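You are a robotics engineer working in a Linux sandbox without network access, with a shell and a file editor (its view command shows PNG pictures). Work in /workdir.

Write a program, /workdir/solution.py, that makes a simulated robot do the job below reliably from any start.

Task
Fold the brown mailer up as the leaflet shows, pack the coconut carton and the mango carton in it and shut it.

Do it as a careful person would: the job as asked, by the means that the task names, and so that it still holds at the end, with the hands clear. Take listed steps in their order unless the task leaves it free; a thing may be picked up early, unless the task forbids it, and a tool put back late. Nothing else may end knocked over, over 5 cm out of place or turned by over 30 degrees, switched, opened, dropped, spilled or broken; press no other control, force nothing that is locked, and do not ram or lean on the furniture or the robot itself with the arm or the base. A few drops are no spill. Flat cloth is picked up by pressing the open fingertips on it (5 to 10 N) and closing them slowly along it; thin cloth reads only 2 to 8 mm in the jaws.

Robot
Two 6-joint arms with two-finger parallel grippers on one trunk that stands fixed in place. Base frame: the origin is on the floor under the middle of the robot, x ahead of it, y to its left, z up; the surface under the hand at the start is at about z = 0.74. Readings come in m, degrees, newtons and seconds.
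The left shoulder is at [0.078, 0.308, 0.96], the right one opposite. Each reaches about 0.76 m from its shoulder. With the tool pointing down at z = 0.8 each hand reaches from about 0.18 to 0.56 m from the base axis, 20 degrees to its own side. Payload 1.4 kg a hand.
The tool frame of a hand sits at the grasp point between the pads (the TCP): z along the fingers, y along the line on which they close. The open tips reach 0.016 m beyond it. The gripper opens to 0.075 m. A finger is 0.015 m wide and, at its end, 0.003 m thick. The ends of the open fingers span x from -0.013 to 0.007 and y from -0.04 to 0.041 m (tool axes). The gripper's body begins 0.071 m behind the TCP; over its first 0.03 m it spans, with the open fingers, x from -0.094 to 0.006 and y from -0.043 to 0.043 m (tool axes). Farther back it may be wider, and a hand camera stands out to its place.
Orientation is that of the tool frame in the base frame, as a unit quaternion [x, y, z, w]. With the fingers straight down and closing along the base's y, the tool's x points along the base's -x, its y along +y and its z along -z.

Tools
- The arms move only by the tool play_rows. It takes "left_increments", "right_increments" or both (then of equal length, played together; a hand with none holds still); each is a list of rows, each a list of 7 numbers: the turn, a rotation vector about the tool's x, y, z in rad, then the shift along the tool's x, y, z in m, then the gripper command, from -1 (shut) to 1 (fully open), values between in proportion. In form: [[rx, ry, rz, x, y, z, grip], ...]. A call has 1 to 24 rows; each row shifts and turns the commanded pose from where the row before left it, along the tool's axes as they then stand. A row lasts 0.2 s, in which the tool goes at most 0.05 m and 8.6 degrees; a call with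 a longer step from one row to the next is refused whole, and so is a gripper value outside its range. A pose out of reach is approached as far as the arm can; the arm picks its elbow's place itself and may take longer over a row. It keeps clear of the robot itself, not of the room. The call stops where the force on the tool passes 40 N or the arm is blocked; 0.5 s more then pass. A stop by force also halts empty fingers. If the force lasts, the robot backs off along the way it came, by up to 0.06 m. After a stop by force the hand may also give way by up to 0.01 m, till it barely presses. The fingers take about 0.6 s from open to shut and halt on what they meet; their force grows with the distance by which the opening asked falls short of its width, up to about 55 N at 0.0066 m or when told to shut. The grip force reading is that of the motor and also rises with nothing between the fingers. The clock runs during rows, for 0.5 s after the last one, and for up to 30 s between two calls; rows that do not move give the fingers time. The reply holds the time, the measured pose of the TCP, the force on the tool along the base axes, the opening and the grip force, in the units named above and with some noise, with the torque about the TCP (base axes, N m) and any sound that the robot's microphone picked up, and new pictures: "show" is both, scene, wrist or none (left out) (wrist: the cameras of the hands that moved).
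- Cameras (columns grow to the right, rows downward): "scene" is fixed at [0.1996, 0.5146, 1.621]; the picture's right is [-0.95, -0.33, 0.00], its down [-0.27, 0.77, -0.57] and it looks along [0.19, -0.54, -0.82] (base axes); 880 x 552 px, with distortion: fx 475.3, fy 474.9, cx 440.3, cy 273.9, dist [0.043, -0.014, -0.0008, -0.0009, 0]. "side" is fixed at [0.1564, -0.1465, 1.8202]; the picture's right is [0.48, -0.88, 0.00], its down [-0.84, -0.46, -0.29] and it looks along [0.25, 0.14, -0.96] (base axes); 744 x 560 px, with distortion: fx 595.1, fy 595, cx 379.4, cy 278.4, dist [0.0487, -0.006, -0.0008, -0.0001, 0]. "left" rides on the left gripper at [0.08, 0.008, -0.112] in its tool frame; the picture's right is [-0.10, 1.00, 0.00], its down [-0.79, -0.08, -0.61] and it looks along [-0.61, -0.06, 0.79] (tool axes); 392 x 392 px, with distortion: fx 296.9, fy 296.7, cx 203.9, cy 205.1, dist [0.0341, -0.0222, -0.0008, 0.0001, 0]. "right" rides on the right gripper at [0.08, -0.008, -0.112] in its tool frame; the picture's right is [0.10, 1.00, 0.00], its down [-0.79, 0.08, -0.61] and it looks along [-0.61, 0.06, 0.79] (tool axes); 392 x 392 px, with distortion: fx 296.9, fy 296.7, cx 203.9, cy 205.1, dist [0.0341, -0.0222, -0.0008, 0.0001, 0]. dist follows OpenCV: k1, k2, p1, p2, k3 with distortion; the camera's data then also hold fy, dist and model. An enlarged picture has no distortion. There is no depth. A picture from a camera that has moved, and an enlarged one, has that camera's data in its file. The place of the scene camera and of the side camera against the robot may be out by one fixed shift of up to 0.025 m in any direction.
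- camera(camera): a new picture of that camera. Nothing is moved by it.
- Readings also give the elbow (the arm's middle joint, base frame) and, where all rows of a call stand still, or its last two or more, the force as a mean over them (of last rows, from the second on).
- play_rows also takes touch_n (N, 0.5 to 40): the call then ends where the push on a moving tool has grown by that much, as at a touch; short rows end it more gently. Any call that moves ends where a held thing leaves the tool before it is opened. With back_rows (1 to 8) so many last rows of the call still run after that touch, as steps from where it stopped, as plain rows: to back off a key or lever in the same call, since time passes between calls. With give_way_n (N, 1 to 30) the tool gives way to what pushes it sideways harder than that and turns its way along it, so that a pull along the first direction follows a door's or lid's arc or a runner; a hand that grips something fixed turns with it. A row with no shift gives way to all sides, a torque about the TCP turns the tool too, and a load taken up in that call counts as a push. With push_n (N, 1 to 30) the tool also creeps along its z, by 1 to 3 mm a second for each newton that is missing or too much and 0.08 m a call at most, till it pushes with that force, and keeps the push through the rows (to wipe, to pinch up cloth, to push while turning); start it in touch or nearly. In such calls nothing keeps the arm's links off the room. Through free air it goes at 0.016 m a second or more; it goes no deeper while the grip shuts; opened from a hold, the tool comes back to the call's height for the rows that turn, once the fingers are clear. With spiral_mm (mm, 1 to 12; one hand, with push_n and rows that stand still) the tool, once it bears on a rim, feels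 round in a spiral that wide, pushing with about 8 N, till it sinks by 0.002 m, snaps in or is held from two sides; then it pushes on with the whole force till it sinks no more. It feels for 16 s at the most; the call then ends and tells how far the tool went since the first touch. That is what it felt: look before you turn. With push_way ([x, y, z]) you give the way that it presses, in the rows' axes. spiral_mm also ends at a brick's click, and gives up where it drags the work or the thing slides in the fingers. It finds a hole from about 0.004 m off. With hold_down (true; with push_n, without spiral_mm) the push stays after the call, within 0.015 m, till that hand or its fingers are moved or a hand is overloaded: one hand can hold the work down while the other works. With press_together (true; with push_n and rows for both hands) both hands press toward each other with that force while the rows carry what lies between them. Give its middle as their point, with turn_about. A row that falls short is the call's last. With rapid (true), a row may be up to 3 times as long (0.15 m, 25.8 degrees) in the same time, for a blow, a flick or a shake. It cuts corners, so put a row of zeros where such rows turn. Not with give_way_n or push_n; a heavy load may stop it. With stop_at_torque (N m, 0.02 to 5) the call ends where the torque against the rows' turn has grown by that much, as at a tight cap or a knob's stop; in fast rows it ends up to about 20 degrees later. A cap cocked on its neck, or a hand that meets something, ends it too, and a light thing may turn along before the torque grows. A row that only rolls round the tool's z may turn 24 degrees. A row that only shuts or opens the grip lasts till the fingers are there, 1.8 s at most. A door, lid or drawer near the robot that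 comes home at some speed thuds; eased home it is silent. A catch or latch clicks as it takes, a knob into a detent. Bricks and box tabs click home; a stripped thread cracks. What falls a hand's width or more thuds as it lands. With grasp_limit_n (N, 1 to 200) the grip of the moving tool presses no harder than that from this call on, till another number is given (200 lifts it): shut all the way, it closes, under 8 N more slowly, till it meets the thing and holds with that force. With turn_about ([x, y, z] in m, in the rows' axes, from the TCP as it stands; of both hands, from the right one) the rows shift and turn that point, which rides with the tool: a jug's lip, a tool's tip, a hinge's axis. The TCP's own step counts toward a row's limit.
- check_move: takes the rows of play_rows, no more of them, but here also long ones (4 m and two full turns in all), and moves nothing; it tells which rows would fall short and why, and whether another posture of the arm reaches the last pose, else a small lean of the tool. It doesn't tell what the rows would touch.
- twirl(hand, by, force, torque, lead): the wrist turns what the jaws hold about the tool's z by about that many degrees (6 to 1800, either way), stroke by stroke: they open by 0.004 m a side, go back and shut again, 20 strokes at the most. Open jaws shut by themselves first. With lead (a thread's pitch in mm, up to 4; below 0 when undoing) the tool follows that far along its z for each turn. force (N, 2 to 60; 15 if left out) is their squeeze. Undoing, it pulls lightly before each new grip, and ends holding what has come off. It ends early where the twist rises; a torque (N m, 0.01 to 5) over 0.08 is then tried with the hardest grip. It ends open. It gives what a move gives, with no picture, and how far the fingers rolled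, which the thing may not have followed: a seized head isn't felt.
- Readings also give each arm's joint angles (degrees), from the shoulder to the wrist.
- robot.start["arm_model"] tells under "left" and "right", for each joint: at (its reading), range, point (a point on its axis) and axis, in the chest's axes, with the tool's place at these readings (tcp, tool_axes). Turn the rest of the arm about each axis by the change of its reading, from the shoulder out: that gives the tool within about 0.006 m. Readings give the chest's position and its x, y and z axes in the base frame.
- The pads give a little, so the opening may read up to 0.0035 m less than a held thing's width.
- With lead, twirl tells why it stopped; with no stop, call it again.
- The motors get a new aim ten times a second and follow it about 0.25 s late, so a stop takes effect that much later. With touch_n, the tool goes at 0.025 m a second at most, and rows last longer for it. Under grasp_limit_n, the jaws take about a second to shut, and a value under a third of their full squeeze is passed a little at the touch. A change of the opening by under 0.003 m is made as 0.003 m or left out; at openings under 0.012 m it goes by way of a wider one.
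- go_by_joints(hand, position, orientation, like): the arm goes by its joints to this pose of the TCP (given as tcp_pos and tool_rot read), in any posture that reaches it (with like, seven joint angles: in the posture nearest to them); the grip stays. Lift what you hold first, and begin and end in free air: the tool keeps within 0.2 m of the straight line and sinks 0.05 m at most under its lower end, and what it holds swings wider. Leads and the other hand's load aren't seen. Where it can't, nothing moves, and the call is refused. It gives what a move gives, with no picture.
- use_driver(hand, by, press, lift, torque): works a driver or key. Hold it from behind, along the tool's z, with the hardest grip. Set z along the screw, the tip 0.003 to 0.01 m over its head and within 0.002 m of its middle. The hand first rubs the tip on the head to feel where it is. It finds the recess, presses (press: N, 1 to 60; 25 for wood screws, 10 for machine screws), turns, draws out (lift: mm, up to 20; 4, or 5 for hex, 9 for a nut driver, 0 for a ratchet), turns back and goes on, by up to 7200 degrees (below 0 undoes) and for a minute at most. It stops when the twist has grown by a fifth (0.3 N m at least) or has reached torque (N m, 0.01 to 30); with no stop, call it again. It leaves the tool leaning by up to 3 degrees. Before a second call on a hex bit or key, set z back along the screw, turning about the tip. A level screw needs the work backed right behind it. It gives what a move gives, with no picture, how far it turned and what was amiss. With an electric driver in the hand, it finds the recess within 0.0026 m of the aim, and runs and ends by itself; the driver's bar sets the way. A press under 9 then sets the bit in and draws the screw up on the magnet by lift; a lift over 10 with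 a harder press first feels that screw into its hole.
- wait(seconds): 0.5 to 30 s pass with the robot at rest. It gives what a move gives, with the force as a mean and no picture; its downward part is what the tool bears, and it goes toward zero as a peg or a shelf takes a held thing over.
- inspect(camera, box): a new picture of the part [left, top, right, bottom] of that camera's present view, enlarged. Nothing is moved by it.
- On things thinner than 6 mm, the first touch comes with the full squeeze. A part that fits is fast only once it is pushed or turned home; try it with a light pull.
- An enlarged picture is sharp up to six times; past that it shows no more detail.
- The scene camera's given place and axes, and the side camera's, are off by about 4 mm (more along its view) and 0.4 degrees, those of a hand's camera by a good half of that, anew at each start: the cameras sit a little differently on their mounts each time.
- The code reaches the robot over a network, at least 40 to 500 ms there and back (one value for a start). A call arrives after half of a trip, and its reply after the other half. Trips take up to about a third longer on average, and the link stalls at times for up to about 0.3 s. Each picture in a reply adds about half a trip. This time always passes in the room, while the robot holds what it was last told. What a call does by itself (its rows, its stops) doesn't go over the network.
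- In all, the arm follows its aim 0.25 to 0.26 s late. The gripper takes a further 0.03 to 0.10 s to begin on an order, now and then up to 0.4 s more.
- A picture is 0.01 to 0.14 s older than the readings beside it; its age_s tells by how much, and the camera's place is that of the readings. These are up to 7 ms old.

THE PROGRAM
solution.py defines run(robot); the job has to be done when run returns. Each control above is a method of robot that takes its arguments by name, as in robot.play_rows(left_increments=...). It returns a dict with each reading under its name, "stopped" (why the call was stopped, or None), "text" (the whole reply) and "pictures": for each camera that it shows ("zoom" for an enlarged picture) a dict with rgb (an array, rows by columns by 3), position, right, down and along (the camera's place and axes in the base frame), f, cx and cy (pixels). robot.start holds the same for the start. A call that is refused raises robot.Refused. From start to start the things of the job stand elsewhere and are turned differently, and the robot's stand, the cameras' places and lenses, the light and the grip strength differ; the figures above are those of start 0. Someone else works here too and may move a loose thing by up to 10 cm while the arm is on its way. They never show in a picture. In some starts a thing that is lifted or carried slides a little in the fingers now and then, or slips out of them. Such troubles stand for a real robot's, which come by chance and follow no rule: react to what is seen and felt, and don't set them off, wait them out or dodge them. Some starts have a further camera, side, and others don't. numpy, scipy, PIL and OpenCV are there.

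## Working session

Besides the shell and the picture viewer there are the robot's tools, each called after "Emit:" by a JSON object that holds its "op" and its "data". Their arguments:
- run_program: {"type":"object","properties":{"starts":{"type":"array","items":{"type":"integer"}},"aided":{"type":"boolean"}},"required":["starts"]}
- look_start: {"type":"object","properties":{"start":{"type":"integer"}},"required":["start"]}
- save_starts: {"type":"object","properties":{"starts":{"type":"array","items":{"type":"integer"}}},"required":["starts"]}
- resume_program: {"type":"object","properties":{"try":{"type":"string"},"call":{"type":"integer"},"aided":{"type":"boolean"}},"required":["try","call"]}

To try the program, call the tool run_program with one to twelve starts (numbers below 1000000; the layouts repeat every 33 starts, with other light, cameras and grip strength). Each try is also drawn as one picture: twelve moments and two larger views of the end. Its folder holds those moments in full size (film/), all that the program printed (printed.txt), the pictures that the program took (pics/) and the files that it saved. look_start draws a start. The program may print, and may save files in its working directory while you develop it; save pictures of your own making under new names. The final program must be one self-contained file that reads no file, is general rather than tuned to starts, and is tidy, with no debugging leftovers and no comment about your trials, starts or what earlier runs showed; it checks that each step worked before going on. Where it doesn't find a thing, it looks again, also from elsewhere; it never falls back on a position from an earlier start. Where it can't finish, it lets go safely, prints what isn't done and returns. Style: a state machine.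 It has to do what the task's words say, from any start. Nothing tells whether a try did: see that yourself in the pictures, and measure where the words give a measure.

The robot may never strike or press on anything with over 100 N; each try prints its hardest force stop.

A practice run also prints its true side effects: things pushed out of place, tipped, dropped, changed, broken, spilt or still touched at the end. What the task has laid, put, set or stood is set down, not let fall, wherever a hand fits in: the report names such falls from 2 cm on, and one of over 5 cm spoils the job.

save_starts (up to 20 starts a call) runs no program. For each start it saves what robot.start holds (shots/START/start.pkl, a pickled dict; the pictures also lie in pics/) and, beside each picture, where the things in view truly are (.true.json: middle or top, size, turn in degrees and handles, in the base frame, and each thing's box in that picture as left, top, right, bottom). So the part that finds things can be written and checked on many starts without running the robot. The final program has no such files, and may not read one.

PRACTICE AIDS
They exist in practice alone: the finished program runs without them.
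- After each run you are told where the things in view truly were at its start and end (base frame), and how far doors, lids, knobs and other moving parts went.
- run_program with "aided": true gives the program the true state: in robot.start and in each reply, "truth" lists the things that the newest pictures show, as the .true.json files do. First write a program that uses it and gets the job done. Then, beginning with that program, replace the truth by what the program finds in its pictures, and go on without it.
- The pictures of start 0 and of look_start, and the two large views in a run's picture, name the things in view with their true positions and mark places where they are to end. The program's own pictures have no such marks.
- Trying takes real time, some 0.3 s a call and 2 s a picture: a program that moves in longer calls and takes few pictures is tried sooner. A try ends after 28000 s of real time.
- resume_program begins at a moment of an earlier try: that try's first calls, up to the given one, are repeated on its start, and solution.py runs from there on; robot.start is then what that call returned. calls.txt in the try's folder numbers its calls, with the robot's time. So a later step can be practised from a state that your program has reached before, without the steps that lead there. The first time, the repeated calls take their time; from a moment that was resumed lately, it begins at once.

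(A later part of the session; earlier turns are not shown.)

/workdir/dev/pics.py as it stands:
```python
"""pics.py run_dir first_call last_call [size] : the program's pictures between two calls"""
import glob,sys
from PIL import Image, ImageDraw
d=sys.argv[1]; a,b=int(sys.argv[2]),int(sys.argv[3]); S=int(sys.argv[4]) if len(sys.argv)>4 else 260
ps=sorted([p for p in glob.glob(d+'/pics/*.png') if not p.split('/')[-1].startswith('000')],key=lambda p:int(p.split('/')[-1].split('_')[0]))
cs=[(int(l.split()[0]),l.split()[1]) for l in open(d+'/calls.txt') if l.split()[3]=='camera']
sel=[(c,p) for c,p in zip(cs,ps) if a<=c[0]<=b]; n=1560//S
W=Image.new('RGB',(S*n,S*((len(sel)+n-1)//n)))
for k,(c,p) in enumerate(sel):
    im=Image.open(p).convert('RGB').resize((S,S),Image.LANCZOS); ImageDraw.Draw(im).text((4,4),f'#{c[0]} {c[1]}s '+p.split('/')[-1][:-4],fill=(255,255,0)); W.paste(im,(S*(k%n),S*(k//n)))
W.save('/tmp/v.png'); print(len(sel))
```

View /tmp/v.png

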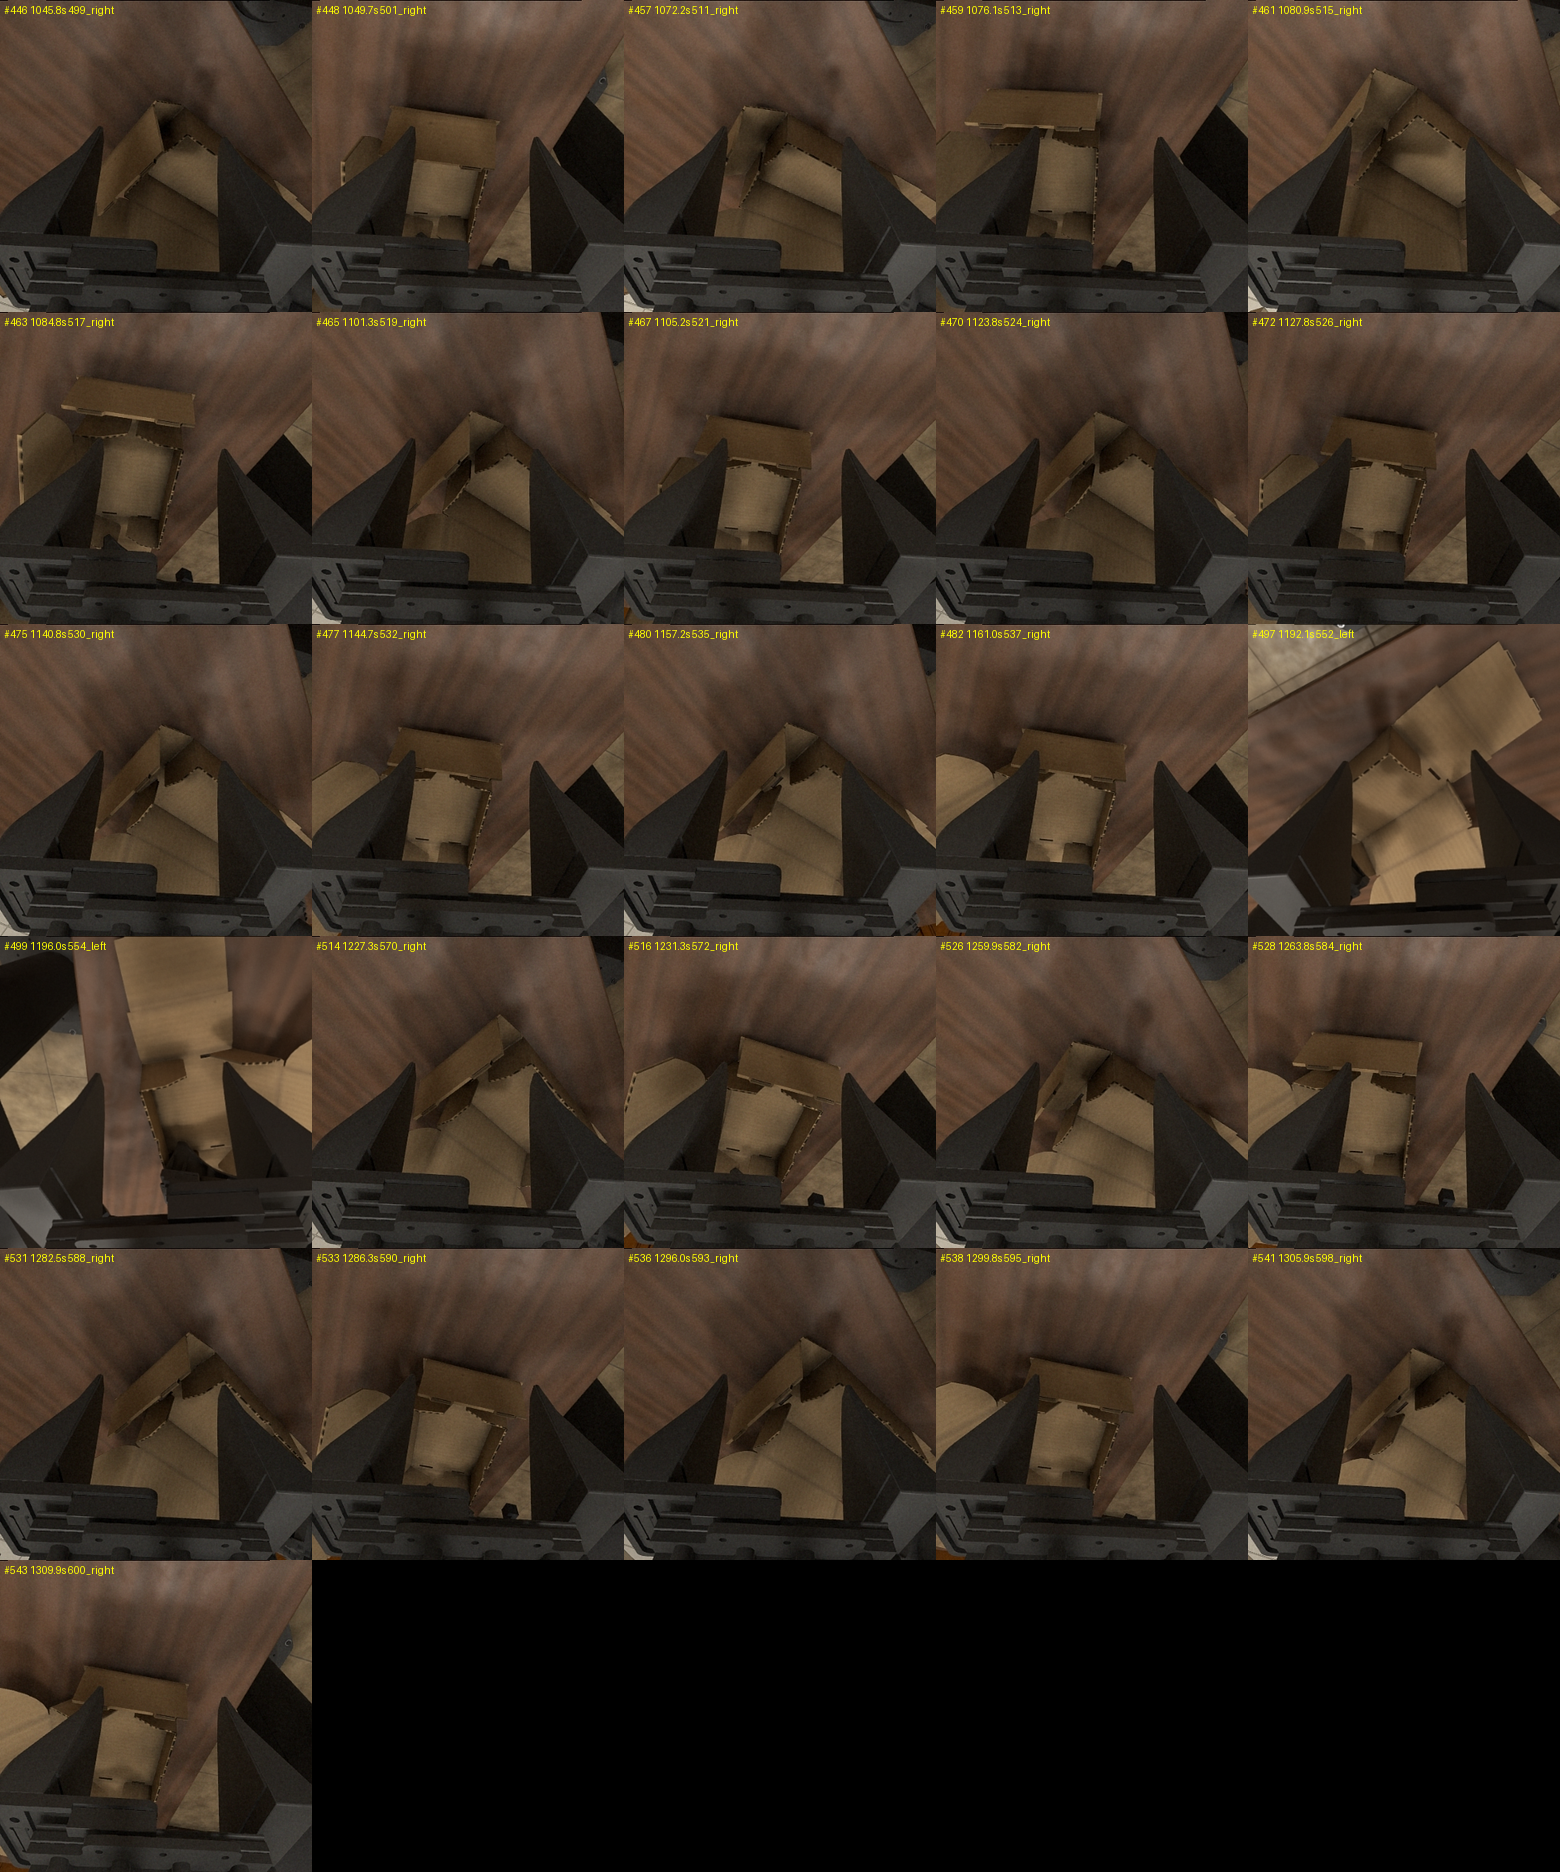

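```bash
cd /workdir && awk '$1>=385 && $1<=446 {printf "%s:%s:%s ", $1,$2,substr($4,1,2)}' runs/102_start889504/calls.txt; python dev/pics.py runs/102_start889504 385 446 312; cat dev/dry.py | head -40
```

```text
385:916.7:pl 386:917.8:pl 387:919.7:pl 388:921.0:pl 389:924.3:pl 390:926.0:pl 391:927.5:pl 392:932.0:pl 393:932.4:ca 394:936.0:pl 395:936.3:ca 396:941.9:pl 397:943.8:pl 398:945.5:pl 399:949.0:pl 400:951.3:pl 401:953.0:pl 402:954.5:pl 403:956.5:pl 404:958.2:pl 405:959.7:pl 406:961.3:pl 407:962.7:pl 408:963.8:pl 409:966.2:pl 410:968.6:pl 411:972.9:pl 412:974.0:go 413:975.1:pl 414:977.0:pl 415:979.3:pl 416:983.1:pl 417:984.2:go 418:987.1:pl 419:987.5:ca 420:991.0:pl 421:991.4:ca 422:996.9:pl 423:999.0:pl 424:1000.3:pl 425:1002.6:pl 426:1004.2:pl 427:1006.0:pl 428:1009.1:pl 429:1009.5:ca 430:1013.0:pl 431:1013.4:ca 432:1018.2:pl 433:1019.9:pl 434:1021.6:pl 435:1022.9:pl 436:1025.9:pl 437:1027.8:pl 438:1029.5:pl 439:1031.2:pl 440:1033.2:pl 441:1034.6:pl 442:1036.4:pl 443:1038.7:pl 444:1042.5:pl 445:1045.4:pl 446:1045.8:ca 7
"""ideal robot: runs solution.py's experiment, reports hand-hand, table, slab clearance and joint room"""
import sys,os,numpy as np,pickle
sys.path.insert(0,'/workdir/dev'); import model as M
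from scipy.spatial.transform import Rotation as Rot
os.makedirs('/tmp/dry',exist_ok=True); os.chdir('/tmp/dry'); open('log.txt','w')
G={'__name__':'sol'}; exec(open('/workdir/solution.py').read(),G); G['DRY']=True
SLAB={'slab':M.box((-0.1,0.165),(-0.44,0.44),(0.81,0.872)),'pole':M.cyl((0,0,0.86),(0,0,1.6),0.04)}
TRACE=[]; LABEL=['']
G['mark']=lambda n:(LABEL.__setitem__(0,n),print('--',n))
class Fake:
    class Refused(Exception): pass
    def __init__(s):
        s.start=pickle.load(open('/workdir/shots/32/start.pkl','rb')); s.start.pop('pictures'); s.n=0; s.t=0; s.load(s.start); s.frames=[]
    def load(s,r):
        s.P={h:[np.array(r[h+'_tcp_pos']),Rot.from_quat(r[h+'_tool_rot']).as_matrix(),r[h+'_finger_gap']*1000] for h in('left','right')}
    def reply(s,stop=None):
        r=dict(stopped=stop,text='',time_s=s.t,pictures={})
        for h,(p,R,g) in s.P.items(): r.update({h+'_tcp_pos':p,h+'_tool_rot':Rot.from_matrix(R).as_quat(),h+'_finger_gap':g/1000,h+'_contact_force':np.zeros(3),h+'_grasp_force':0,h+'_torque':np.zeros(3)})
        return r
    def wait(s,seconds): s.t+=seconds; return s.reply()
    def play_rows(s,left_increments=None,right_increments=None,**kw):
        s.n+=1; worst={}; stop=None
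        inc={h:v for h,v in(('left',left_increments),('right',right_increments)) if v}
        N=len(list(inc.values())[0]); s.t+=0.2*N+0.7
        for i in range(N):
            for h,v in inc.items():
                p,R,g=s.P[h]; r=v[i]; assert np.linalg.norm(r[:3])<0.15 and np.linalg.norm(r[3:6])<0.05,r
                s.P[h]=[p+R@r[3:6],R@Rot.from_rotvec(r[:3]).as_matrix(),(r[6]+1)*37.5]
            if 'touch_n' in kw and any(min(v[:,2].min() for v in M.arm_parts(h,*s.P[h]).values())<0.7415 for h in inc): stop='touch'; break
            if i%2 and i<N-1: continue
            A={h:M.arm_parts(h,*s.P[h]) for h in s.P}
            for h in inc: TRACE.append((LABEL[0],h,*s.P[h]))
            def note(k,val,w=''):
                if k not in worst or val<worst[k][0]: worst[k]=(round(val),w)
            for c in M.clearance(A['left'],A['right'],0.012)[:1]: note('HANDS',c[0],c[1:])
            for h in inc:
                for c in M.clearance({k:v for k,v in A[h].items() if k!='upper'},SLAB,0.012)[:1]: note('SLAB',c[0],c[1:])
                q,room=M.ik(h,*s.P[h][:2])
                if room<4: note('ROOM',room,q.round())
                for k,v in A[h].items():
```

View /tmp/v.png

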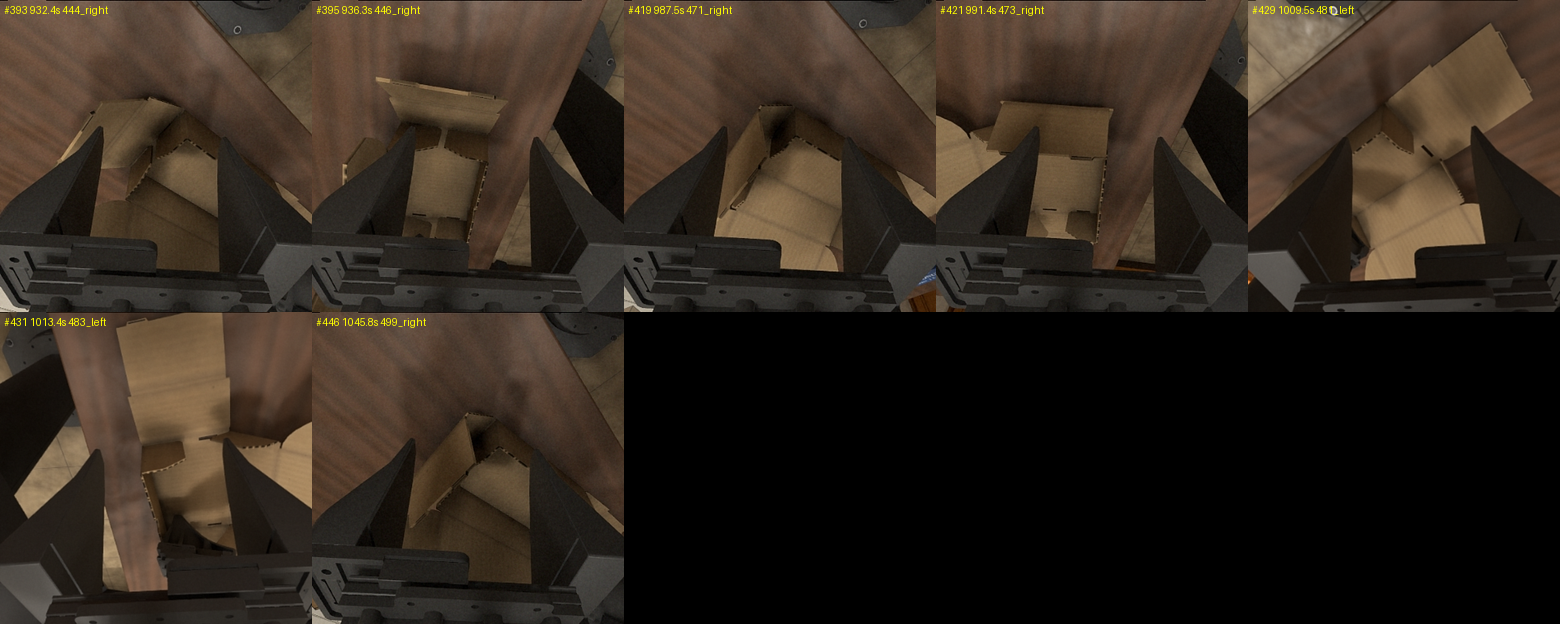

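```bash
cd /workdir && python dev/pics.py runs/102_start398881 28 130 312; cat src/b_see.py | sed -n 1,250p
```

```text
27


# ---------------------------------------------------------------- pictures

CARD = 2.6              # thickness of the board
# Edges of the right half of the flat blank against the table, counter-clockwise; then its slots.
BLANK_EDGES = (
    [(11, -120.3), (90.5, -120.3), (90.5, -118.5), (118, -116.5), (142.5, -102), (142.5, -64), (139, -60.4)],
    [(143, -58.4), (157.3, -58.4), (157.3, -54.5), (224.8, -51.2), (224.8, -41)],
    [(224.8, -19), (224.8, 19)],
    [(224.8, 41), (224.8, 51.2), (157.3, 54.5), (157.3, 58.4), (143, 58.4)],
    [(139, 60.4), (142.5, 64), (142.5, 102), (118, 116.5), (100, 117.8)],
    [(100, 128.5), (110, 136), (120, 146), (128, 157), (136, 170), (136, 205), (82, 224.5), (82, 230.5)],
    [(77, 232), (77, 266), (75, 275), (70, 282), (62, 286), (55, 287), (0, 287)],
    [(84.4, 18), (84.4, 42), (88.9, 42), (88.9, 18), (84.4, 18)],
    [(84.4, -42), (84.4, -18), (88.9, -18), (88.9, -42), (84.4, -42)],
)
# A finger's section: distance from its tip, reach of its slanted side, thickness.
FINGER_SHAPE = ((0, -5, 3), (8, -13, 4), (30, -36, 8), (42, -50, 14), (60, -76, 22), (68, -94, 25), (78, -94, 25))
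SCENE_SPREAD = np.array([0.007] * 3 + [15.0] * 3)     # of the scene camera's turn (rad) and shift
# The robot's stand: its slab in convex pieces, and its pole as balls.
SLAB = np.array([[(x, y + width, SLAB_CORNER[1]) for x in (-100, SLAB_CORNER[0]) for width in (0, 110)]
                 for y in range(-440, 440, 110)])
POLE = [(np.array([-22, 0, z]), 30) for z in range(150, 900, 20)]


def edge_samples(lines, step):
    """Points along the lines and their mirror images, with outward normals."""
    points, normals = [], []
    for line in lines:
        for a, b in zip(np.array(line, float), np.array(line[1:], float)):
            count = int(np.linalg.norm(b - a) / step)
            du, dv = unit(b - a)
            for share in (np.arange(count) + 0.5) / max(count, 1):
                u, v = a + share * (b - a)
                points += [(u, v, CARD), (-u, v, CARD)]
                normals += [(dv, -du, 0), (-dv, -du, 0)]
    return np.array(points), np.array(normals)


BLANK_POINTS, BLANK_NORMALS = edge_samples(BLANK_EDGES, 4.0)


def hand_shape(gap):
    """Convex pieces of a gripper, from its fingertips in tool axes."""
    pieces = [[(x, sign * (gap / 2 + y), -back) for back, slant, thick in pair
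               for x in (slant, 6.5) for y in (0, thick)]
              for sign in (1, -1) for pair in zip(FINGER_SHAPE, FINGER_SHAPE[1:])]
    pieces.append([(x, y, z) for x in (-94, 6) for y in (-46, 46) for z in (-117, -78)])
    return np.array(pieces, float)


def arm_balls(side, tip, axes):
    """Balls (middle, radius) that cover an arm and its hand camera."""
    (base, _), (shoulder, across), (elbow, _), (knuckle, _), (wrist, _), _ = posture(side, tip, axes)[0]
    crest = elbow + 60 * spin(across, -76) @ unit(knuckle - elbow)
    points = [base, shoulder, elbow, crest, knuckle, wrist, tip - 115 * axes[:, 2]]
    chain = zip(points, points[1:], (65, 58, 52, 52, 50, 52))
    balls = [(a + share * (b - a), radius) for a, b, radius in chain for share in np.linspace(0, 1, 9)]
    return balls + [(tip + axes @ [x, 0, -135], 34) for x in (30, 60, 90)]


class Camera:
    """A pinhole camera with distortion; the rows of axes are right, down and along."""

    def __init__(self, origin, axes, lens):
        self.origin, self.axes, self.lens = origin, axes, lens

    @classmethod
    def of(cls, picture):
        lens = (picture["f"], picture.get("fy", picture["f"]), picture["cx"], picture["cy"],
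                *picture.get("dist", (0, 0, 0, 0, 0)))
        return cls(np.array(picture["position"]) * 1000 - TABLE,
                   np.array([picture["right"], picture["down"], picture["along"]]), lens)

    def moved(self, change, pivot):
        turn = rotation(change[:3])
        return Camera(pivot + turn @ (self.origin - pivot) + change[3:], self.axes @ turn.T, self.lens)

    def depth(self, points):
        return (points - self.origin) @ self.axes[2]

    def project(self, points):
        fx, fy, cx, cy, k1, k2, p1, p2, k3 = self.lens
        seen = (points - self.origin) @ self.axes.T
        depth = np.maximum(seen[..., 2], 5.0)
        x, y = seen[..., 0] / depth, seen[..., 1] / depth
        r2 = np.minimum(x * x + y * y, 1.5)
        scale = 1 + r2 * (k1 + r2 * (k2 + r2 * k3))
        return np.stack([fx * (x * scale + 3 * p2 * x * x + 2 * p1 * x * y + p2 * y * y) + cx,
                         fy * (y * scale + 3 * p1 * y * y + 2 * p2 * x * y + p1 * x * x) + cy], axis=-1)


class View:
    """A picture, its camera, and where the robot hides the scene in it."""

    def __init__(self, picture):
        self.rgb = np.asarray(picture["rgb"])
        self.camera = Camera.of(picture)
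        self.log = np.log(cv2.GaussianBlur(self.rgb.astype(np.float32), (0, 0), 1.0) + 4)
        red, green, blue = np.moveaxis(self.log, 2, 0)
        self.likeness = {"mailer": 3 * green - red - blue, "coconut": blue - red,
                         "mango": red - blue + (green - blue) / 2}
        self.cardness, self.light = self.likeness["mailer"], (red + green) / 2
        self.hidden = np.zeros(self.rgb.shape[:2], np.uint8)

    def hide(self, pieces, margin):
        mask = np.zeros_like(self.hidden)
        for piece in pieces:
            outline = np.clip(self.camera.project(piece), -5000, 5000).astype(np.int32)
            cv2.fillConvexPoly(mask, cv2.convexHull(outline), 1)
        self.hidden |= cv2.dilate(mask, np.ones((2 * margin + 1,) * 2, np.uint8))

    def hide_balls(self, balls):
        for middle, radius in balls:
            depth, distance = self.camera.depth(middle), np.linalg.norm(middle - self.camera.origin)
            if depth > 0.5 * distance:
                size = self.camera.lens[0] * radius * distance / depth ** 2
                cv2.circle(self.hidden, tuple(self.camera.project(middle).astype(int).tolist()), int(size), 1, -1)

    def hide_arm(self, side, pose):
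        self.hide_balls(arm_balls(side, pose.tip, pose.axes))
        self.hide(pose.tip + hand_shape(pose.opening) @ pose.axes.T, 8)

    def sample(self, image, pixels):
        return map_coordinates(image, [pixels[..., 1], pixels[..., 0]], order=1, mode="nearest")

    def clear(self, pixels):
        return map_coordinates(self.hidden, [pixels[..., 1], pixels[..., 0]], order=0, cval=1) == 0


def across_edges(camera, points, normals):
    """Pixels of edge points on the table, and the outward directions across the edges there."""
    pixels = camera.project(points)
    along = camera.project(points + np.cross(UP, normals)) - pixels
    across = along[:, ::-1] * [1, -1] / np.linalg.norm(along, axis=1, keepdims=True)
    outward = np.sign(((camera.project(points + normals) - pixels) * across).sum(axis=1))
    return pixels, across * outward[:, None]


def peak(profiles):
    """Place (in samples, between them too) and height of each row's maximum."""
    index = profiles[:, 1:-1].argmax(axis=1) + 1
    before, top, after = (profiles[np.arange(len(index)), index + k] for k in (-1, 0, 1))
    return index + np.clip((after - before) / np.maximum(4 * top - 2 * before - 2 * after, 1e-6), -1, 1), top


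def fit_outline(view, frame, pivot, start, spread, windows):
    """The change of the camera's pose that lays the flat blank's outline on its picture.

    Returns the change, its information matrix, and how many of how many edge points agree."""
    points, normals = frame.world(BLANK_POINTS), BLANK_NORMALS @ frame.axes.T
    change = np.array(start, float)
    for window in windows:
        camera = view.camera.moved(change, pivot)
        pixels, across = across_edges(camera, points, normals)
        seen = view.clear(pixels) & (camera.depth(points) > 50)
        if seen.sum() < 20:
            return change, np.zeros((6, 6)), 0, 1
        pixels, across = pixels[seen], across[seen]
        offsets = np.arange(-window - 2, window + 2.1, 0.5)
        grid = pixels[:, None] + offsets[:, None] * across[:, None]
        values, clear = view.sample(view.cardness, grid), view.clear(grid)
        place, height = peak((values[:, :-4] - values[:, 4:]) * (clear[:, :-4] & clear[:, 4:]))
        found = height > 0.08
        edges = (pixels + (offsets[2] + place[:, None] / 2) * across)[found]
        used, across = points[seen][found], across[found]

        def misfit(x):
            off = ((view.camera.moved(x, pivot).project(used) - edges) * across).sum(axis=1)
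            return np.r_[off, (x - start) / spread * window / 4]

        fit = least_squares(misfit, change, loss="cauchy", f_scale=window / 6, x_scale=spread)
        change = fit.x
    return change, fit.jac.T @ fit.jac * 2, int((np.abs(fit.fun[:-6]) < 1.2).sum()), int(seen.sum())


def coarse_turn(view, frame, change, pivot, reach):
    """Adds to a camera's change the pan and tilt, of up to reach pixels, that best match the outline."""
    camera = view.camera.moved(change, pivot)
    points = frame.world(BLANK_POINTS)
    pixels, across = across_edges(camera, points, BLANK_NORMALS @ frame.axes.T)
    ahead = camera.depth(points) > 50
    steps = np.arange(-reach, reach + 1, 3)
    slides = np.stack(np.meshgrid(steps, steps), axis=-1).reshape(-1, 1, 2)
    inner, outer = pixels[ahead] - 5 * across[ahead] + slides, pixels[ahead] + 5 * across[ahead] + slides
    contrast = np.clip(view.sample(view.cardness, inner) - view.sample(view.cardness, outer), -0.3, 0.3)
    right, down = slides[(contrast * view.clear(inner) * view.clear(outer)).sum(axis=1).argmax(), 0]
    turn = (camera.axes[0] * down - camera.axes[1] * right) / camera.lens[0]
    return change + np.r_[turn, np.cross(turn, pivot - camera.origin)]


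class Calibration:
    """Both arms' error models and the flat blank's place, from hand-camera pictures of the blank."""

    def __init__(self, arms, frame):
        self.arms, self.first, self.frame = arms, frame, frame
        self.size = len(ARM_SPREAD)
        self.normal = np.diag(1 / np.r_[ARM_SPREAD, ARM_SPREAD, 0.05, 20, 20] ** 2)
        self.pull, self.values = np.zeros((2, 2 * self.size + 3))
        self.pictures = {}

    def add(self, arm, view, place):
        """Takes in one picture; tells whether the blank was recognised in it."""
        tip, axes = arm.reading()
        terms = np.zeros((6, len(self.values)))
        first = self.size * self.arms.index(arm)
        terms[:, first:first + self.size] = error_terms(arm.side, tip, axes)
        terms[:, -3] = -np.r_[UP, np.cross(UP, tip - self.first.origin)]
        terms[3:5, -2:] = -np.eye(2)
        expected = terms @ self.values
        spread = np.array([0.06] * 3 + [10.0] * 3)
        for start in (expected, coarse_turn(view, self.first, expected, tip, 72)):
            change, information, agree, seen = fit_outline(view, self.first, tip, start, spread,
                                                           (24, 18, 13, 9, 6, 4, 3, 3))
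            if agree > max(50, 0.75 * seen):
                break
        else:
            return False
        weight = np.linalg.inv(np.linalg.inv(information) + np.diag([0.0035 ** 2] * 3 + [0.6 ** 2] * 3))
        self.pictures[arm.name, place] = terms, change, information
        self.normal += terms.T @ weight @ terms
        self.pull += terms.T @ weight @ change
        self.values = np.linalg.solve(self.normal, self.pull)
        for k, each in enumerate(self.arms):
            each.model = self.values[k * self.size:(k + 1) * self.size]
        yaw, x, y = self.values[-3:]
        self.frame = self.first.moved(x, y, np.degrees(yaw))
        return True

    def trims(self):
        """For each arm and place, the change of the camera's pose there that the model leaves over."""
        doubt = np.diag([0.006 ** -2] * 3 + [1.5 ** -2] * 3)
        return {key: np.linalg.solve(information + doubt, information @ (change - terms @ self.values))
                for key, (terms, change, information) in self.pictures.items()}


# ---------------------------------------------------------------- things made of flat panels

def whole(half):
    return half + [(-u, v) for u, v in half[::-1]]


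EAR_OUTLINE = [(89.5, 60.4), (139, 60.4), (142.5, 64), (142.5, 102), (118, 116.5), (89.5, 118.5)]
# The mailer's panels as they lie in the blank: parent, place of the crease, outline.
MIDDLE_PANELS = {
    "floor": (None, 0.0, whole([(93.2, -56.5), (93.2, 56.5)])),
    "front": ("floor", -56.5, whole([(90.5, -120.3), (90.5, -56.5)])),
    "back": ("floor", 56.5, whole([(90.5, 56.5), (90.5, 119.4)])),
    "lid": ("back", 119.4, whole([(82.5, 119.4), (82.5, 229.8)])),
```

View /tmp/v.png

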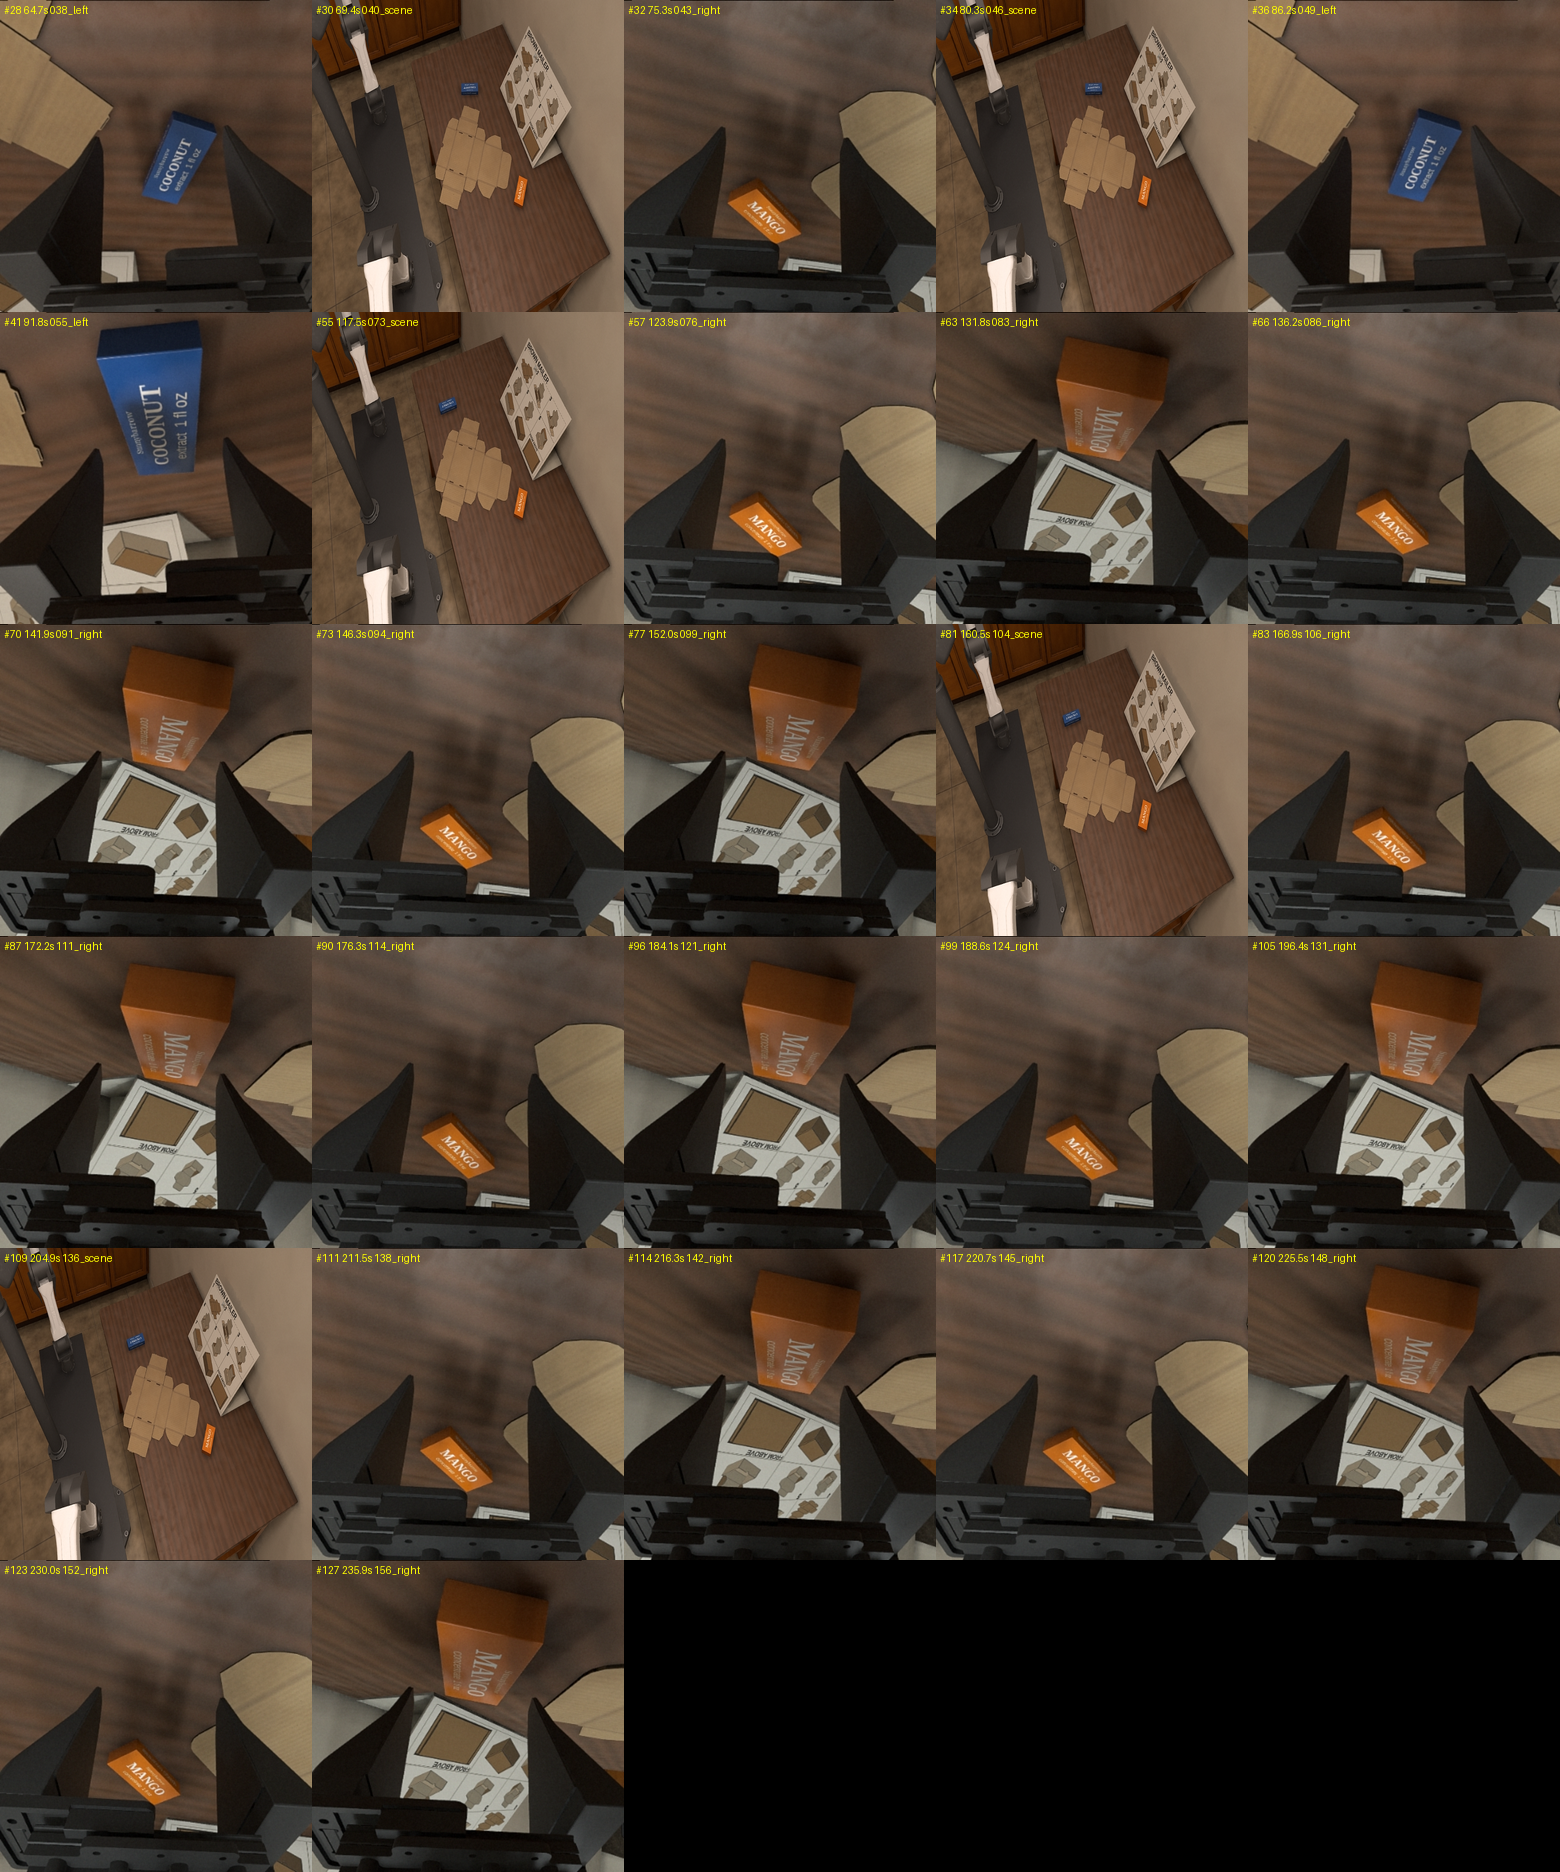

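```bash
cd /workdir && sed -n 250,560p src/b_see.py; cat runs/102_start398881/pics/083_right.json
```

```text
    "lid": ("back", 119.4, whole([(82.5, 119.4), (82.5, 229.8)])),
    "tuck": ("lid", 229.1, whole([(77, 229.1), (77, 266), (75, 275), (70, 282), (62, 286), (55, 287)])),
}
SIDE_PANELS = {
    "outer": ("floor", 93.2, [(93.2, -58.4), (157.3, -58.4), (157.3, 58.4), (93.2, 58.4)]),
    "rim": ("outer", 156.3, [(156.3, -54.5), (163, -54.3), (163, 54.3), (156.3, 54.5)]),
    "inner": ("rim", 163.0, [(163, -54.3), (224.8, -51.2), (224.8, 51.2), (163, 54.3)]),
    "front ear": ("front", 89.5, [(u, -v) for u, v in EAR_OUTLINE]),
    "back ear": ("back", 89.5, EAR_OUTLINE),
    "wing": ("lid", 82.0, [(82, 122), (100, 128.5), (110, 136), (120, 146), (128, 157), (136, 170), (136, 205),
                           (82, 224.5)]),
}
CREASE_RANGE = {"front": (0, 112), "back": (0, 112), "lid": (-45, 97), "tuck": (-12, 130),
                "outer": (0, 97), "rim": (0, 97), "inner": (-12, 115),
                "front ear": (-60, 140), "back ear": (-15, 140), "wing": (-15, 130)}


class Shape:
    """Convex panels, each with an outline in its own plane."""

    def __init__(self, name, outlines, thickness):
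        self.name, self.thickness = name, thickness
        self.sides, samples = [], []
        for index, outline in enumerate(outlines):
            corners = np.array(outline, float)
            runs = np.roll(corners, -1, axis=0) - corners
            normals = runs[:, ::-1] * [1, -1] / np.linalg.norm(runs, axis=1, keepdims=True)
            normals *= np.sign(normals[0] @ (corners[0] - corners.mean(axis=0)))
            self.sides.append((normals, (normals * corners).sum(axis=1)))
            for corner, run, normal in zip(corners, runs, normals):
                count = int(np.linalg.norm(run) / 4)
                samples += [(index, *(corner + run * (k + 0.5) / count), 0, *normal, 0) for k in range(count)]
        samples = np.array(samples)
        self.owner, self.points, self.normals = samples[:, 0].astype(int), samples[:, 1:4], samples[:, 4:]

    def places(self, frame, angles):
        """Each panel's axes and origin in the world."""
        axes, origins = (np.array(each) for each in zip(*self.layout(angles)))
        return frame.axes @ axes, frame.world(origins)

    def rim(self, frame, angles=None, owner=None, local=None):
        """The world's points that lie so on these panels; if none are given, all along the panels' edges."""
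        owner, local = (self.owner, self.points) if owner is None else (owner, local)
        axes, origins = self.places(frame, angles or {})
        return origins[owner] + np.einsum("nij,nj->ni", axes[owner], local)

    def pieces(self, frame, angles=None):
        points = self.rim(frame, angles)
        return [points[self.owner == index] for index in range(len(self.sides))]

    def hits(self, places, eye, points):
        """Where the ray to each point first meets a panel, as a share of the way there; and which panel."""
        shares = np.full((len(self.sides), len(points)), np.inf)
        for index, ((normals, offsets), axes, origin) in enumerate(zip(self.sides, *places)):
            start, rays = (eye - origin) @ axes, (points - eye) @ axes
            share = -start[2] / np.where(np.abs(rays[:, 2]) < 1e-6, 1e-6, rays[:, 2])
            inside = ((start[:2] + share[:, None] * rays[:, :2]) @ normals.T < offsets + 0.5).all(axis=1) & (share > 0)
            shares[index, inside] = share[inside]
        return shares.min(axis=0), shares.argmin(axis=0)

    def edges(self, frame, angles, eye):
        """The edge points seen from an eye that have something else behind them, or lie at the foot of a wall."""
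        places = self.places(frame, angles)
        axes, origins = places[0][self.owner], places[1][self.owner]
        points = origins + np.einsum("nij,nj->ni", axes, self.points)
        normals, faces = np.einsum("nij,nj->ni", axes, self.normals), axes[:, :, 2]
        distance = np.linalg.norm(points - eye, axis=1)
        facing = ((eye - points) * faces).sum(axis=1) / distance
        outward = np.cross(points - eye, np.cross(faces, normals))
        length = np.linalg.norm(outward, axis=1)
        outward *= (np.sign((outward * normals).sum(axis=1)) / (length + 1e-9))[:, None]
        lift = np.sign((outward * faces).sum(axis=1)) * self.thickness / 2
        lift[(points[:, 2] < self.thickness) & (faces[:, 2] > 0.99)] = self.thickness / 2
        front, _ = self.hits(places, eye, points + lift[:, None] * faces)
        behind, other = self.hits(places, eye, points + lift[:, None] * faces + 3 * outward)
        gap = (behind - 1) * distance
        apart = gap > 3 + 5 / np.maximum(np.abs(facing), 0.1)
        foot = ~apart & (np.abs(places[0][other, 2, 2]) > np.abs(faces[:, 2]) + 0.5) & (np.abs(facing) > 0.1)
        local = self.points + np.where(foot[:, None],
                                       (np.sign(facing)[:, None] * UP - self.normals) * self.thickness / 2,
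                                       lift[:, None] * UP)
        seen = ((front - 1) * distance > -5) & (apart | foot) & (length > 0.3 * distance)
        return Edges(self.owner[seen], local[seen], (origins + np.einsum("nij,nj->ni", axes, local))[seen],
                     outward[seen], np.isinf(gap[seen]))


class Edges(NamedTuple):
    """Edge points: their panel, place on it and in the world, outward way, and whether the room is behind."""
    owner: np.ndarray
    local: np.ndarray
    points: np.ndarray
    outward: np.ndarray
    free: np.ndarray


class Mailer(Shape):
    """Its creases are named by their flap and its side: 1 right, -1 left, 0 middle."""
    contrast, shading = 0.3, 3.0

    def __init__(self):
        self.panels = {(name, 0): panel for name, panel in MIDDLE_PANELS.items()}
        self.panels.update({(name, side): (parent, side * crease, [(side * u, v) for u, v in outline])
                            for side in (1, -1) for name, (parent, crease, outline) in SIDE_PANELS.items()})
        super().__init__("mailer", [outline for _, _, outline in self.panels.values()], CARD)

    def layout(self, angles):
        places = {}
        for (name, side), (parent, crease, _) in self.panels.items():
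            axes, origin = places.get((parent, side)) or places.get((parent, 0), (np.eye(3), CARD / 2 * UP))
            angle = angles.get((name, side), 0.0) * np.sign(crease)
            c, s = cosd(angle), sind(angle)
            turn = np.array([[c, 0, -s], [0, 1, 0], [s, 0, c]] if side else [[1, 0, 0], [0, c, -s], [0, s, c]])
            point = crease * np.eye(3)[0 if side else 1]
            places[name, side] = axes @ turn, origin + axes @ (point - turn @ point)
        return places.values()


class Carton(Shape):
    SIZE = np.array([108.0, 46.0, 21.0])
    contrast, shading = 0.9, 0.0

    def __init__(self, name):
        self.faces, outlines = [], []
        for order in ((0, 1, 2), (1, 2, 0), (2, 0, 1)):
            (a, b, c), axes = self.SIZE[list(order)] / 2, np.eye(3)[:, order]
            for sign in (1, -1):
                self.faces.append((axes, sign * c * axes[:, 2] + self.SIZE[2] / 2 * UP))
                outlines.append(whole([(a, -b), (a, b)]))
        super().__init__(name, outlines, 0.0)

    def layout(self, angles):
        return self.faces


MAILER = Mailer()
CARTONS = {name: Carton(name) for name in ("coconut", "mango")}


def search(view, shape, angles, frame, reach, turns, cell=4.0):
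    """The frame, within a reach and turns of this one, at which a thing's outline best shows; and how well."""
    eye, steps = view.camera.origin, int(reach / cell)
    half = steps + int(480 / cell)
    spots = frame.origin + cell * np.stack([*np.mgrid[-half:half + 1, -half:half + 1],
                                            np.zeros((2 * half + 1,) * 2)], -1)
    pixels = view.camera.project(spots)
    top = view.sample(view.likeness[shape.name], pixels).astype(np.float32)
    top[~view.clear(pixels) | (view.camera.depth(spots) < 50)] = np.nan
    best = (-np.inf, frame)
    for turn in turns:
        edges = shape.edges(frame.moved(0, 0, turn), angles, eye)
        every = np.flatnonzero(edges.free & (edges.points[:, 2] < 0.5 * eye[2]))
        every = every[::len(every) // 120 + 1]
        cells = []
        for offset in (-1.3 * cell, 1.3 * cell):
            rays = edges.points[every] + offset * edges.outward[every] - eye
            ground = eye - rays * eye[2] / rays[:, 2:] - frame.origin
            cells.append(np.clip(np.rint(ground[:, :2] / cell).astype(int) + half - steps, 0, 2 * (half - steps)))
        score = np.zeros((2 * steps + 1,) * 2)
        for (a, b), (c, d) in zip(*cells):
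            step = top[a:a + len(score), b:b + len(score)] - top[c:c + len(score), d:d + len(score)]
            score += np.nan_to_num(np.clip(step / shape.contrast, -1, 1)) / len(every)
        x, y = cell * (np.array(np.unravel_index(score.argmax(), score.shape)) - steps)
        best = max(best, (score.max(), frame.moved(x, y, turn)), key=lambda each: each[0])
    return best[::-1]


def match(view, shape, edges, window):
    """For edge points in plain view: their index, the nearby pixel of an edge, the way across it, its strength."""
    camera = view.camera
    pixels = camera.project(edges.points)
    seen = np.flatnonzero(view.clear(pixels) & (camera.depth(edges.points) > 50) & (edges.free | (shape.shading > 0)))
    pixels, points, outward = pixels[seen], edges.points[seen], edges.outward[seen]
    along = camera.project(points + np.cross(points - camera.origin, outward) / 300) - pixels
    across = along[:, ::-1] * [1, -1] / (np.linalg.norm(along, axis=1, keepdims=True) + 1e-9)
    across *= np.sign(((camera.project(points + outward) - pixels) * across).sum(axis=1))[:, None]
    offsets = np.arange(-window - 2, window + 2.1, 0.5)
    grid = pixels[:, None] + offsets[:, None] * across[:, None]
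    hue, light, clear = view.sample(view.likeness[shape.name], grid), view.sample(view.light, grid), view.clear(grid)
    steps = np.maximum((hue[:, :-4] - hue[:, 4:]) * edges.free[seen, None] / shape.contrast,
                       np.abs(light[:, :-4] - light[:, 4:]) * shape.shading)
    place, height = peak(steps * (clear[:, :-4] & clear[:, 4:]))
    return seen, pixels + (offsets[2] + place[:, None] / 2) * across, across, height


def support(views, shape, frame, angles):
    """How much more the pictures speak for a thing's edges than against them; each spot of a picture counts once."""
    total = 0.0
    for view in views:
        _, pixels, _, strength = match(view, shape, shape.edges(frame, angles, view.camera.origin), 1.5)
        crowd = cKDTree(pixels).query_ball_point(pixels, 6.0, return_length=True)
        total += (3 * (np.minimum(strength, 0.6) - 0.3) / np.maximum(crowd, 3)).sum()
    return total


def fit(views, shape, frame, angles, doubt, windows, loose=(), share=0.5):
    """Moves a thing and its loose creases till its edges lie on those in the pictures.

    Tells the frame, the angles and the share of edges that agree; a share of its outline should be in view."""
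    spread = np.array([doubt, doubt, doubt / 2] + [5.0] * len(loose))
    values, agree = np.zeros(len(spread)), 0.0

    def state(x):
        return frame.moved(*x[:3]), {**angles, **{key: angles.get(key, 0.0) + by for key, by in zip(loose, x[3:])}}

    for window in windows:
        found, count = [], 0
        for view in views:
            edges = shape.edges(*state(values), view.camera.origin)
            seen, pixels, across, strength = match(view, shape, edges, window)
            good, count = strength > 0.25, count + max(len(seen), share * edges.free.sum())
            found.append((view.camera, edges.owner[seen[good]], edges.local[seen[good]], pixels[good], across[good]))
        if sum(len(each[1]) for each in found) < 12:
            return frame, angles, 0.0

        def misfit(x):
            off = [((camera.project(shape.rim(*state(x), owner, local)) - pixels) * across).sum(axis=1)
                   for camera, owner, local, pixels, across in found]
            return np.concatenate(off + [x / spread * window / 4])

        result = least_squares(misfit, values, loss="cauchy", f_scale=window / 4, x_scale=spread, xtol=1e-3, ftol=1e-3)
        values, agree = result.x, (np.abs(result.fun[:-len(spread)]) < 2.0).sum() / count
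    return *state(values), agree


def read_mailer(views, frame, angles, moved):
    """The mailer's frame and angles, near those given save for the creases just moved; and how well they agree."""
    frame, angles, _ = fit(views, MAILER, frame, angles, 6.0, (12, 8, 5, 3))
    for key in moved + moved[:-1]:
        expected = angles.get(key, 0.0)
        angles = max(({**angles, key: angle} for angle in np.arange(*CREASE_RANGE[key[0]], 3.0)),
                     key=lambda each: support(views, MAILER, frame, each) - 0.03 * abs(each[key] - expected))
    return fit(views, MAILER, frame, angles, 4.0, (6, 4, 3, 3), moved, 0.2)


def mailer_places(views, frame, angles):
    """The likeliest frames of a folded mailer that has been pushed away from this one."""
    shifts, found = np.mgrid[-105:106:5, -105:106:5, :1].reshape(3, -1).T, []
    for turn in np.arange(-24, 25, 4):
        score = 0.0
        for view in views:
            edges = Edges(*(each[::4] for each in MAILER.edges(frame.moved(0, 0, turn), angles, view.camera.origin)))
            inner, outer = (view.camera.project(edges.points + by * edges.outward + shifts[:, None])
                            for by in (-3.5, 3.5))
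            hue, light = (view.sample(image, inner) - view.sample(image, outer)
                          for image in (view.cardness, view.light))
            steps = np.maximum(hue * edges.free / MAILER.contrast, np.abs(light) * MAILER.shading)
            score += ((np.minimum(steps, 0.8) - 0.3) * view.clear(inner) * view.clear(outer)).sum(axis=1)
        found.append((score.max(), frame.moved(*shifts[score.argmax(), :2], turn)))
    return [frame for _, frame in sorted(found, key=lambda each: -each[0])[:3]]


def find(view, shape, angles, frame, reach, turn):
    """Looks for a thing within a reach and a turn of a frame; tells its frame and the share of edges that agree."""
    step = 10 if isinstance(shape, Carton) else 5
    frame, _ = search(view, shape, angles, frame, reach, np.arange(-turn, turn + 1, step), 5.0)
    frame, _ = search(view, shape, angles, frame, 16, np.linspace(-step, step, 7), 2.5)
    return fit([view], shape, frame, angles, 6.0, (6, 4, 3))[::2]


class Table:
    """What the scene picture shows of the table's top: its near edge, its margins, and what stands at its back."""
    CELL = 5.0

    def __init__(self, view):
        x, y = np.mgrid[150:950:self.CELL, -650:650:self.CELL]
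        cells = np.stack([x, y, 0 * x], axis=-1)
        pixels = view.camera.project(cells)
        red, green, blue = (view.sample(view.log[..., k], pixels) for k in range(3))
        seen = view.clear(pixels)
        wood = seen & (x > 320) & (x < 620) & (np.abs(y) < 440)
        grey = red - green < 0.6 * np.median((red - green)[wood])
        yellow = 2 * green - red - blue > np.median((2 * green - red - blue)[wood]) + 0.065
        other = cv2.morphologyEx((seen & (grey | yellow)).astype(np.uint8), cv2.MORPH_OPEN, np.ones((3, 3))) > 0
        middle = np.abs(y) < 400
        beyond = (other & middle).sum(axis=1) >= 0.5 * (seen & middle).sum(axis=1)
        self.near = x[beyond & (x[:, 0] < 400), 0].max(initial=150.0) + self.CELL
        self.bounds = cKDTree(np.r_[cells[other], cells[-1]][:, :2])
        self.stand = cKDTree(np.r_[cells[other & middle & (x > 520)], cells[-1]][:, :2])

    def margin(self, points):
        return self.bounds.query(points[..., :2])[0].min()

    def room(self, points):
        return self.stand.query(points[..., :2])[0].min()

    def depth(self, y, width):
        """How far ahead the table is free in a lane."""
        return self.stand.data[np.abs(self.stand.data[:, 1] - y) < width / 2, 0].min()
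{"position": [0.5928, -0.2989, 0.8184], "right": [-0.7547, 0.6253, -0.1988], "down": [-0.0465, 0.2513, 0.9668], "along": [0.6545, 0.7389, -0.1606], "f": 296.9, "cx": 203.9, "cy": 205.1, "fy": 296.7, "dist": [0.0341, -0.0222, -0.0008, 0.0001, 0], "model": "radial", "age_s": 0.051}
```

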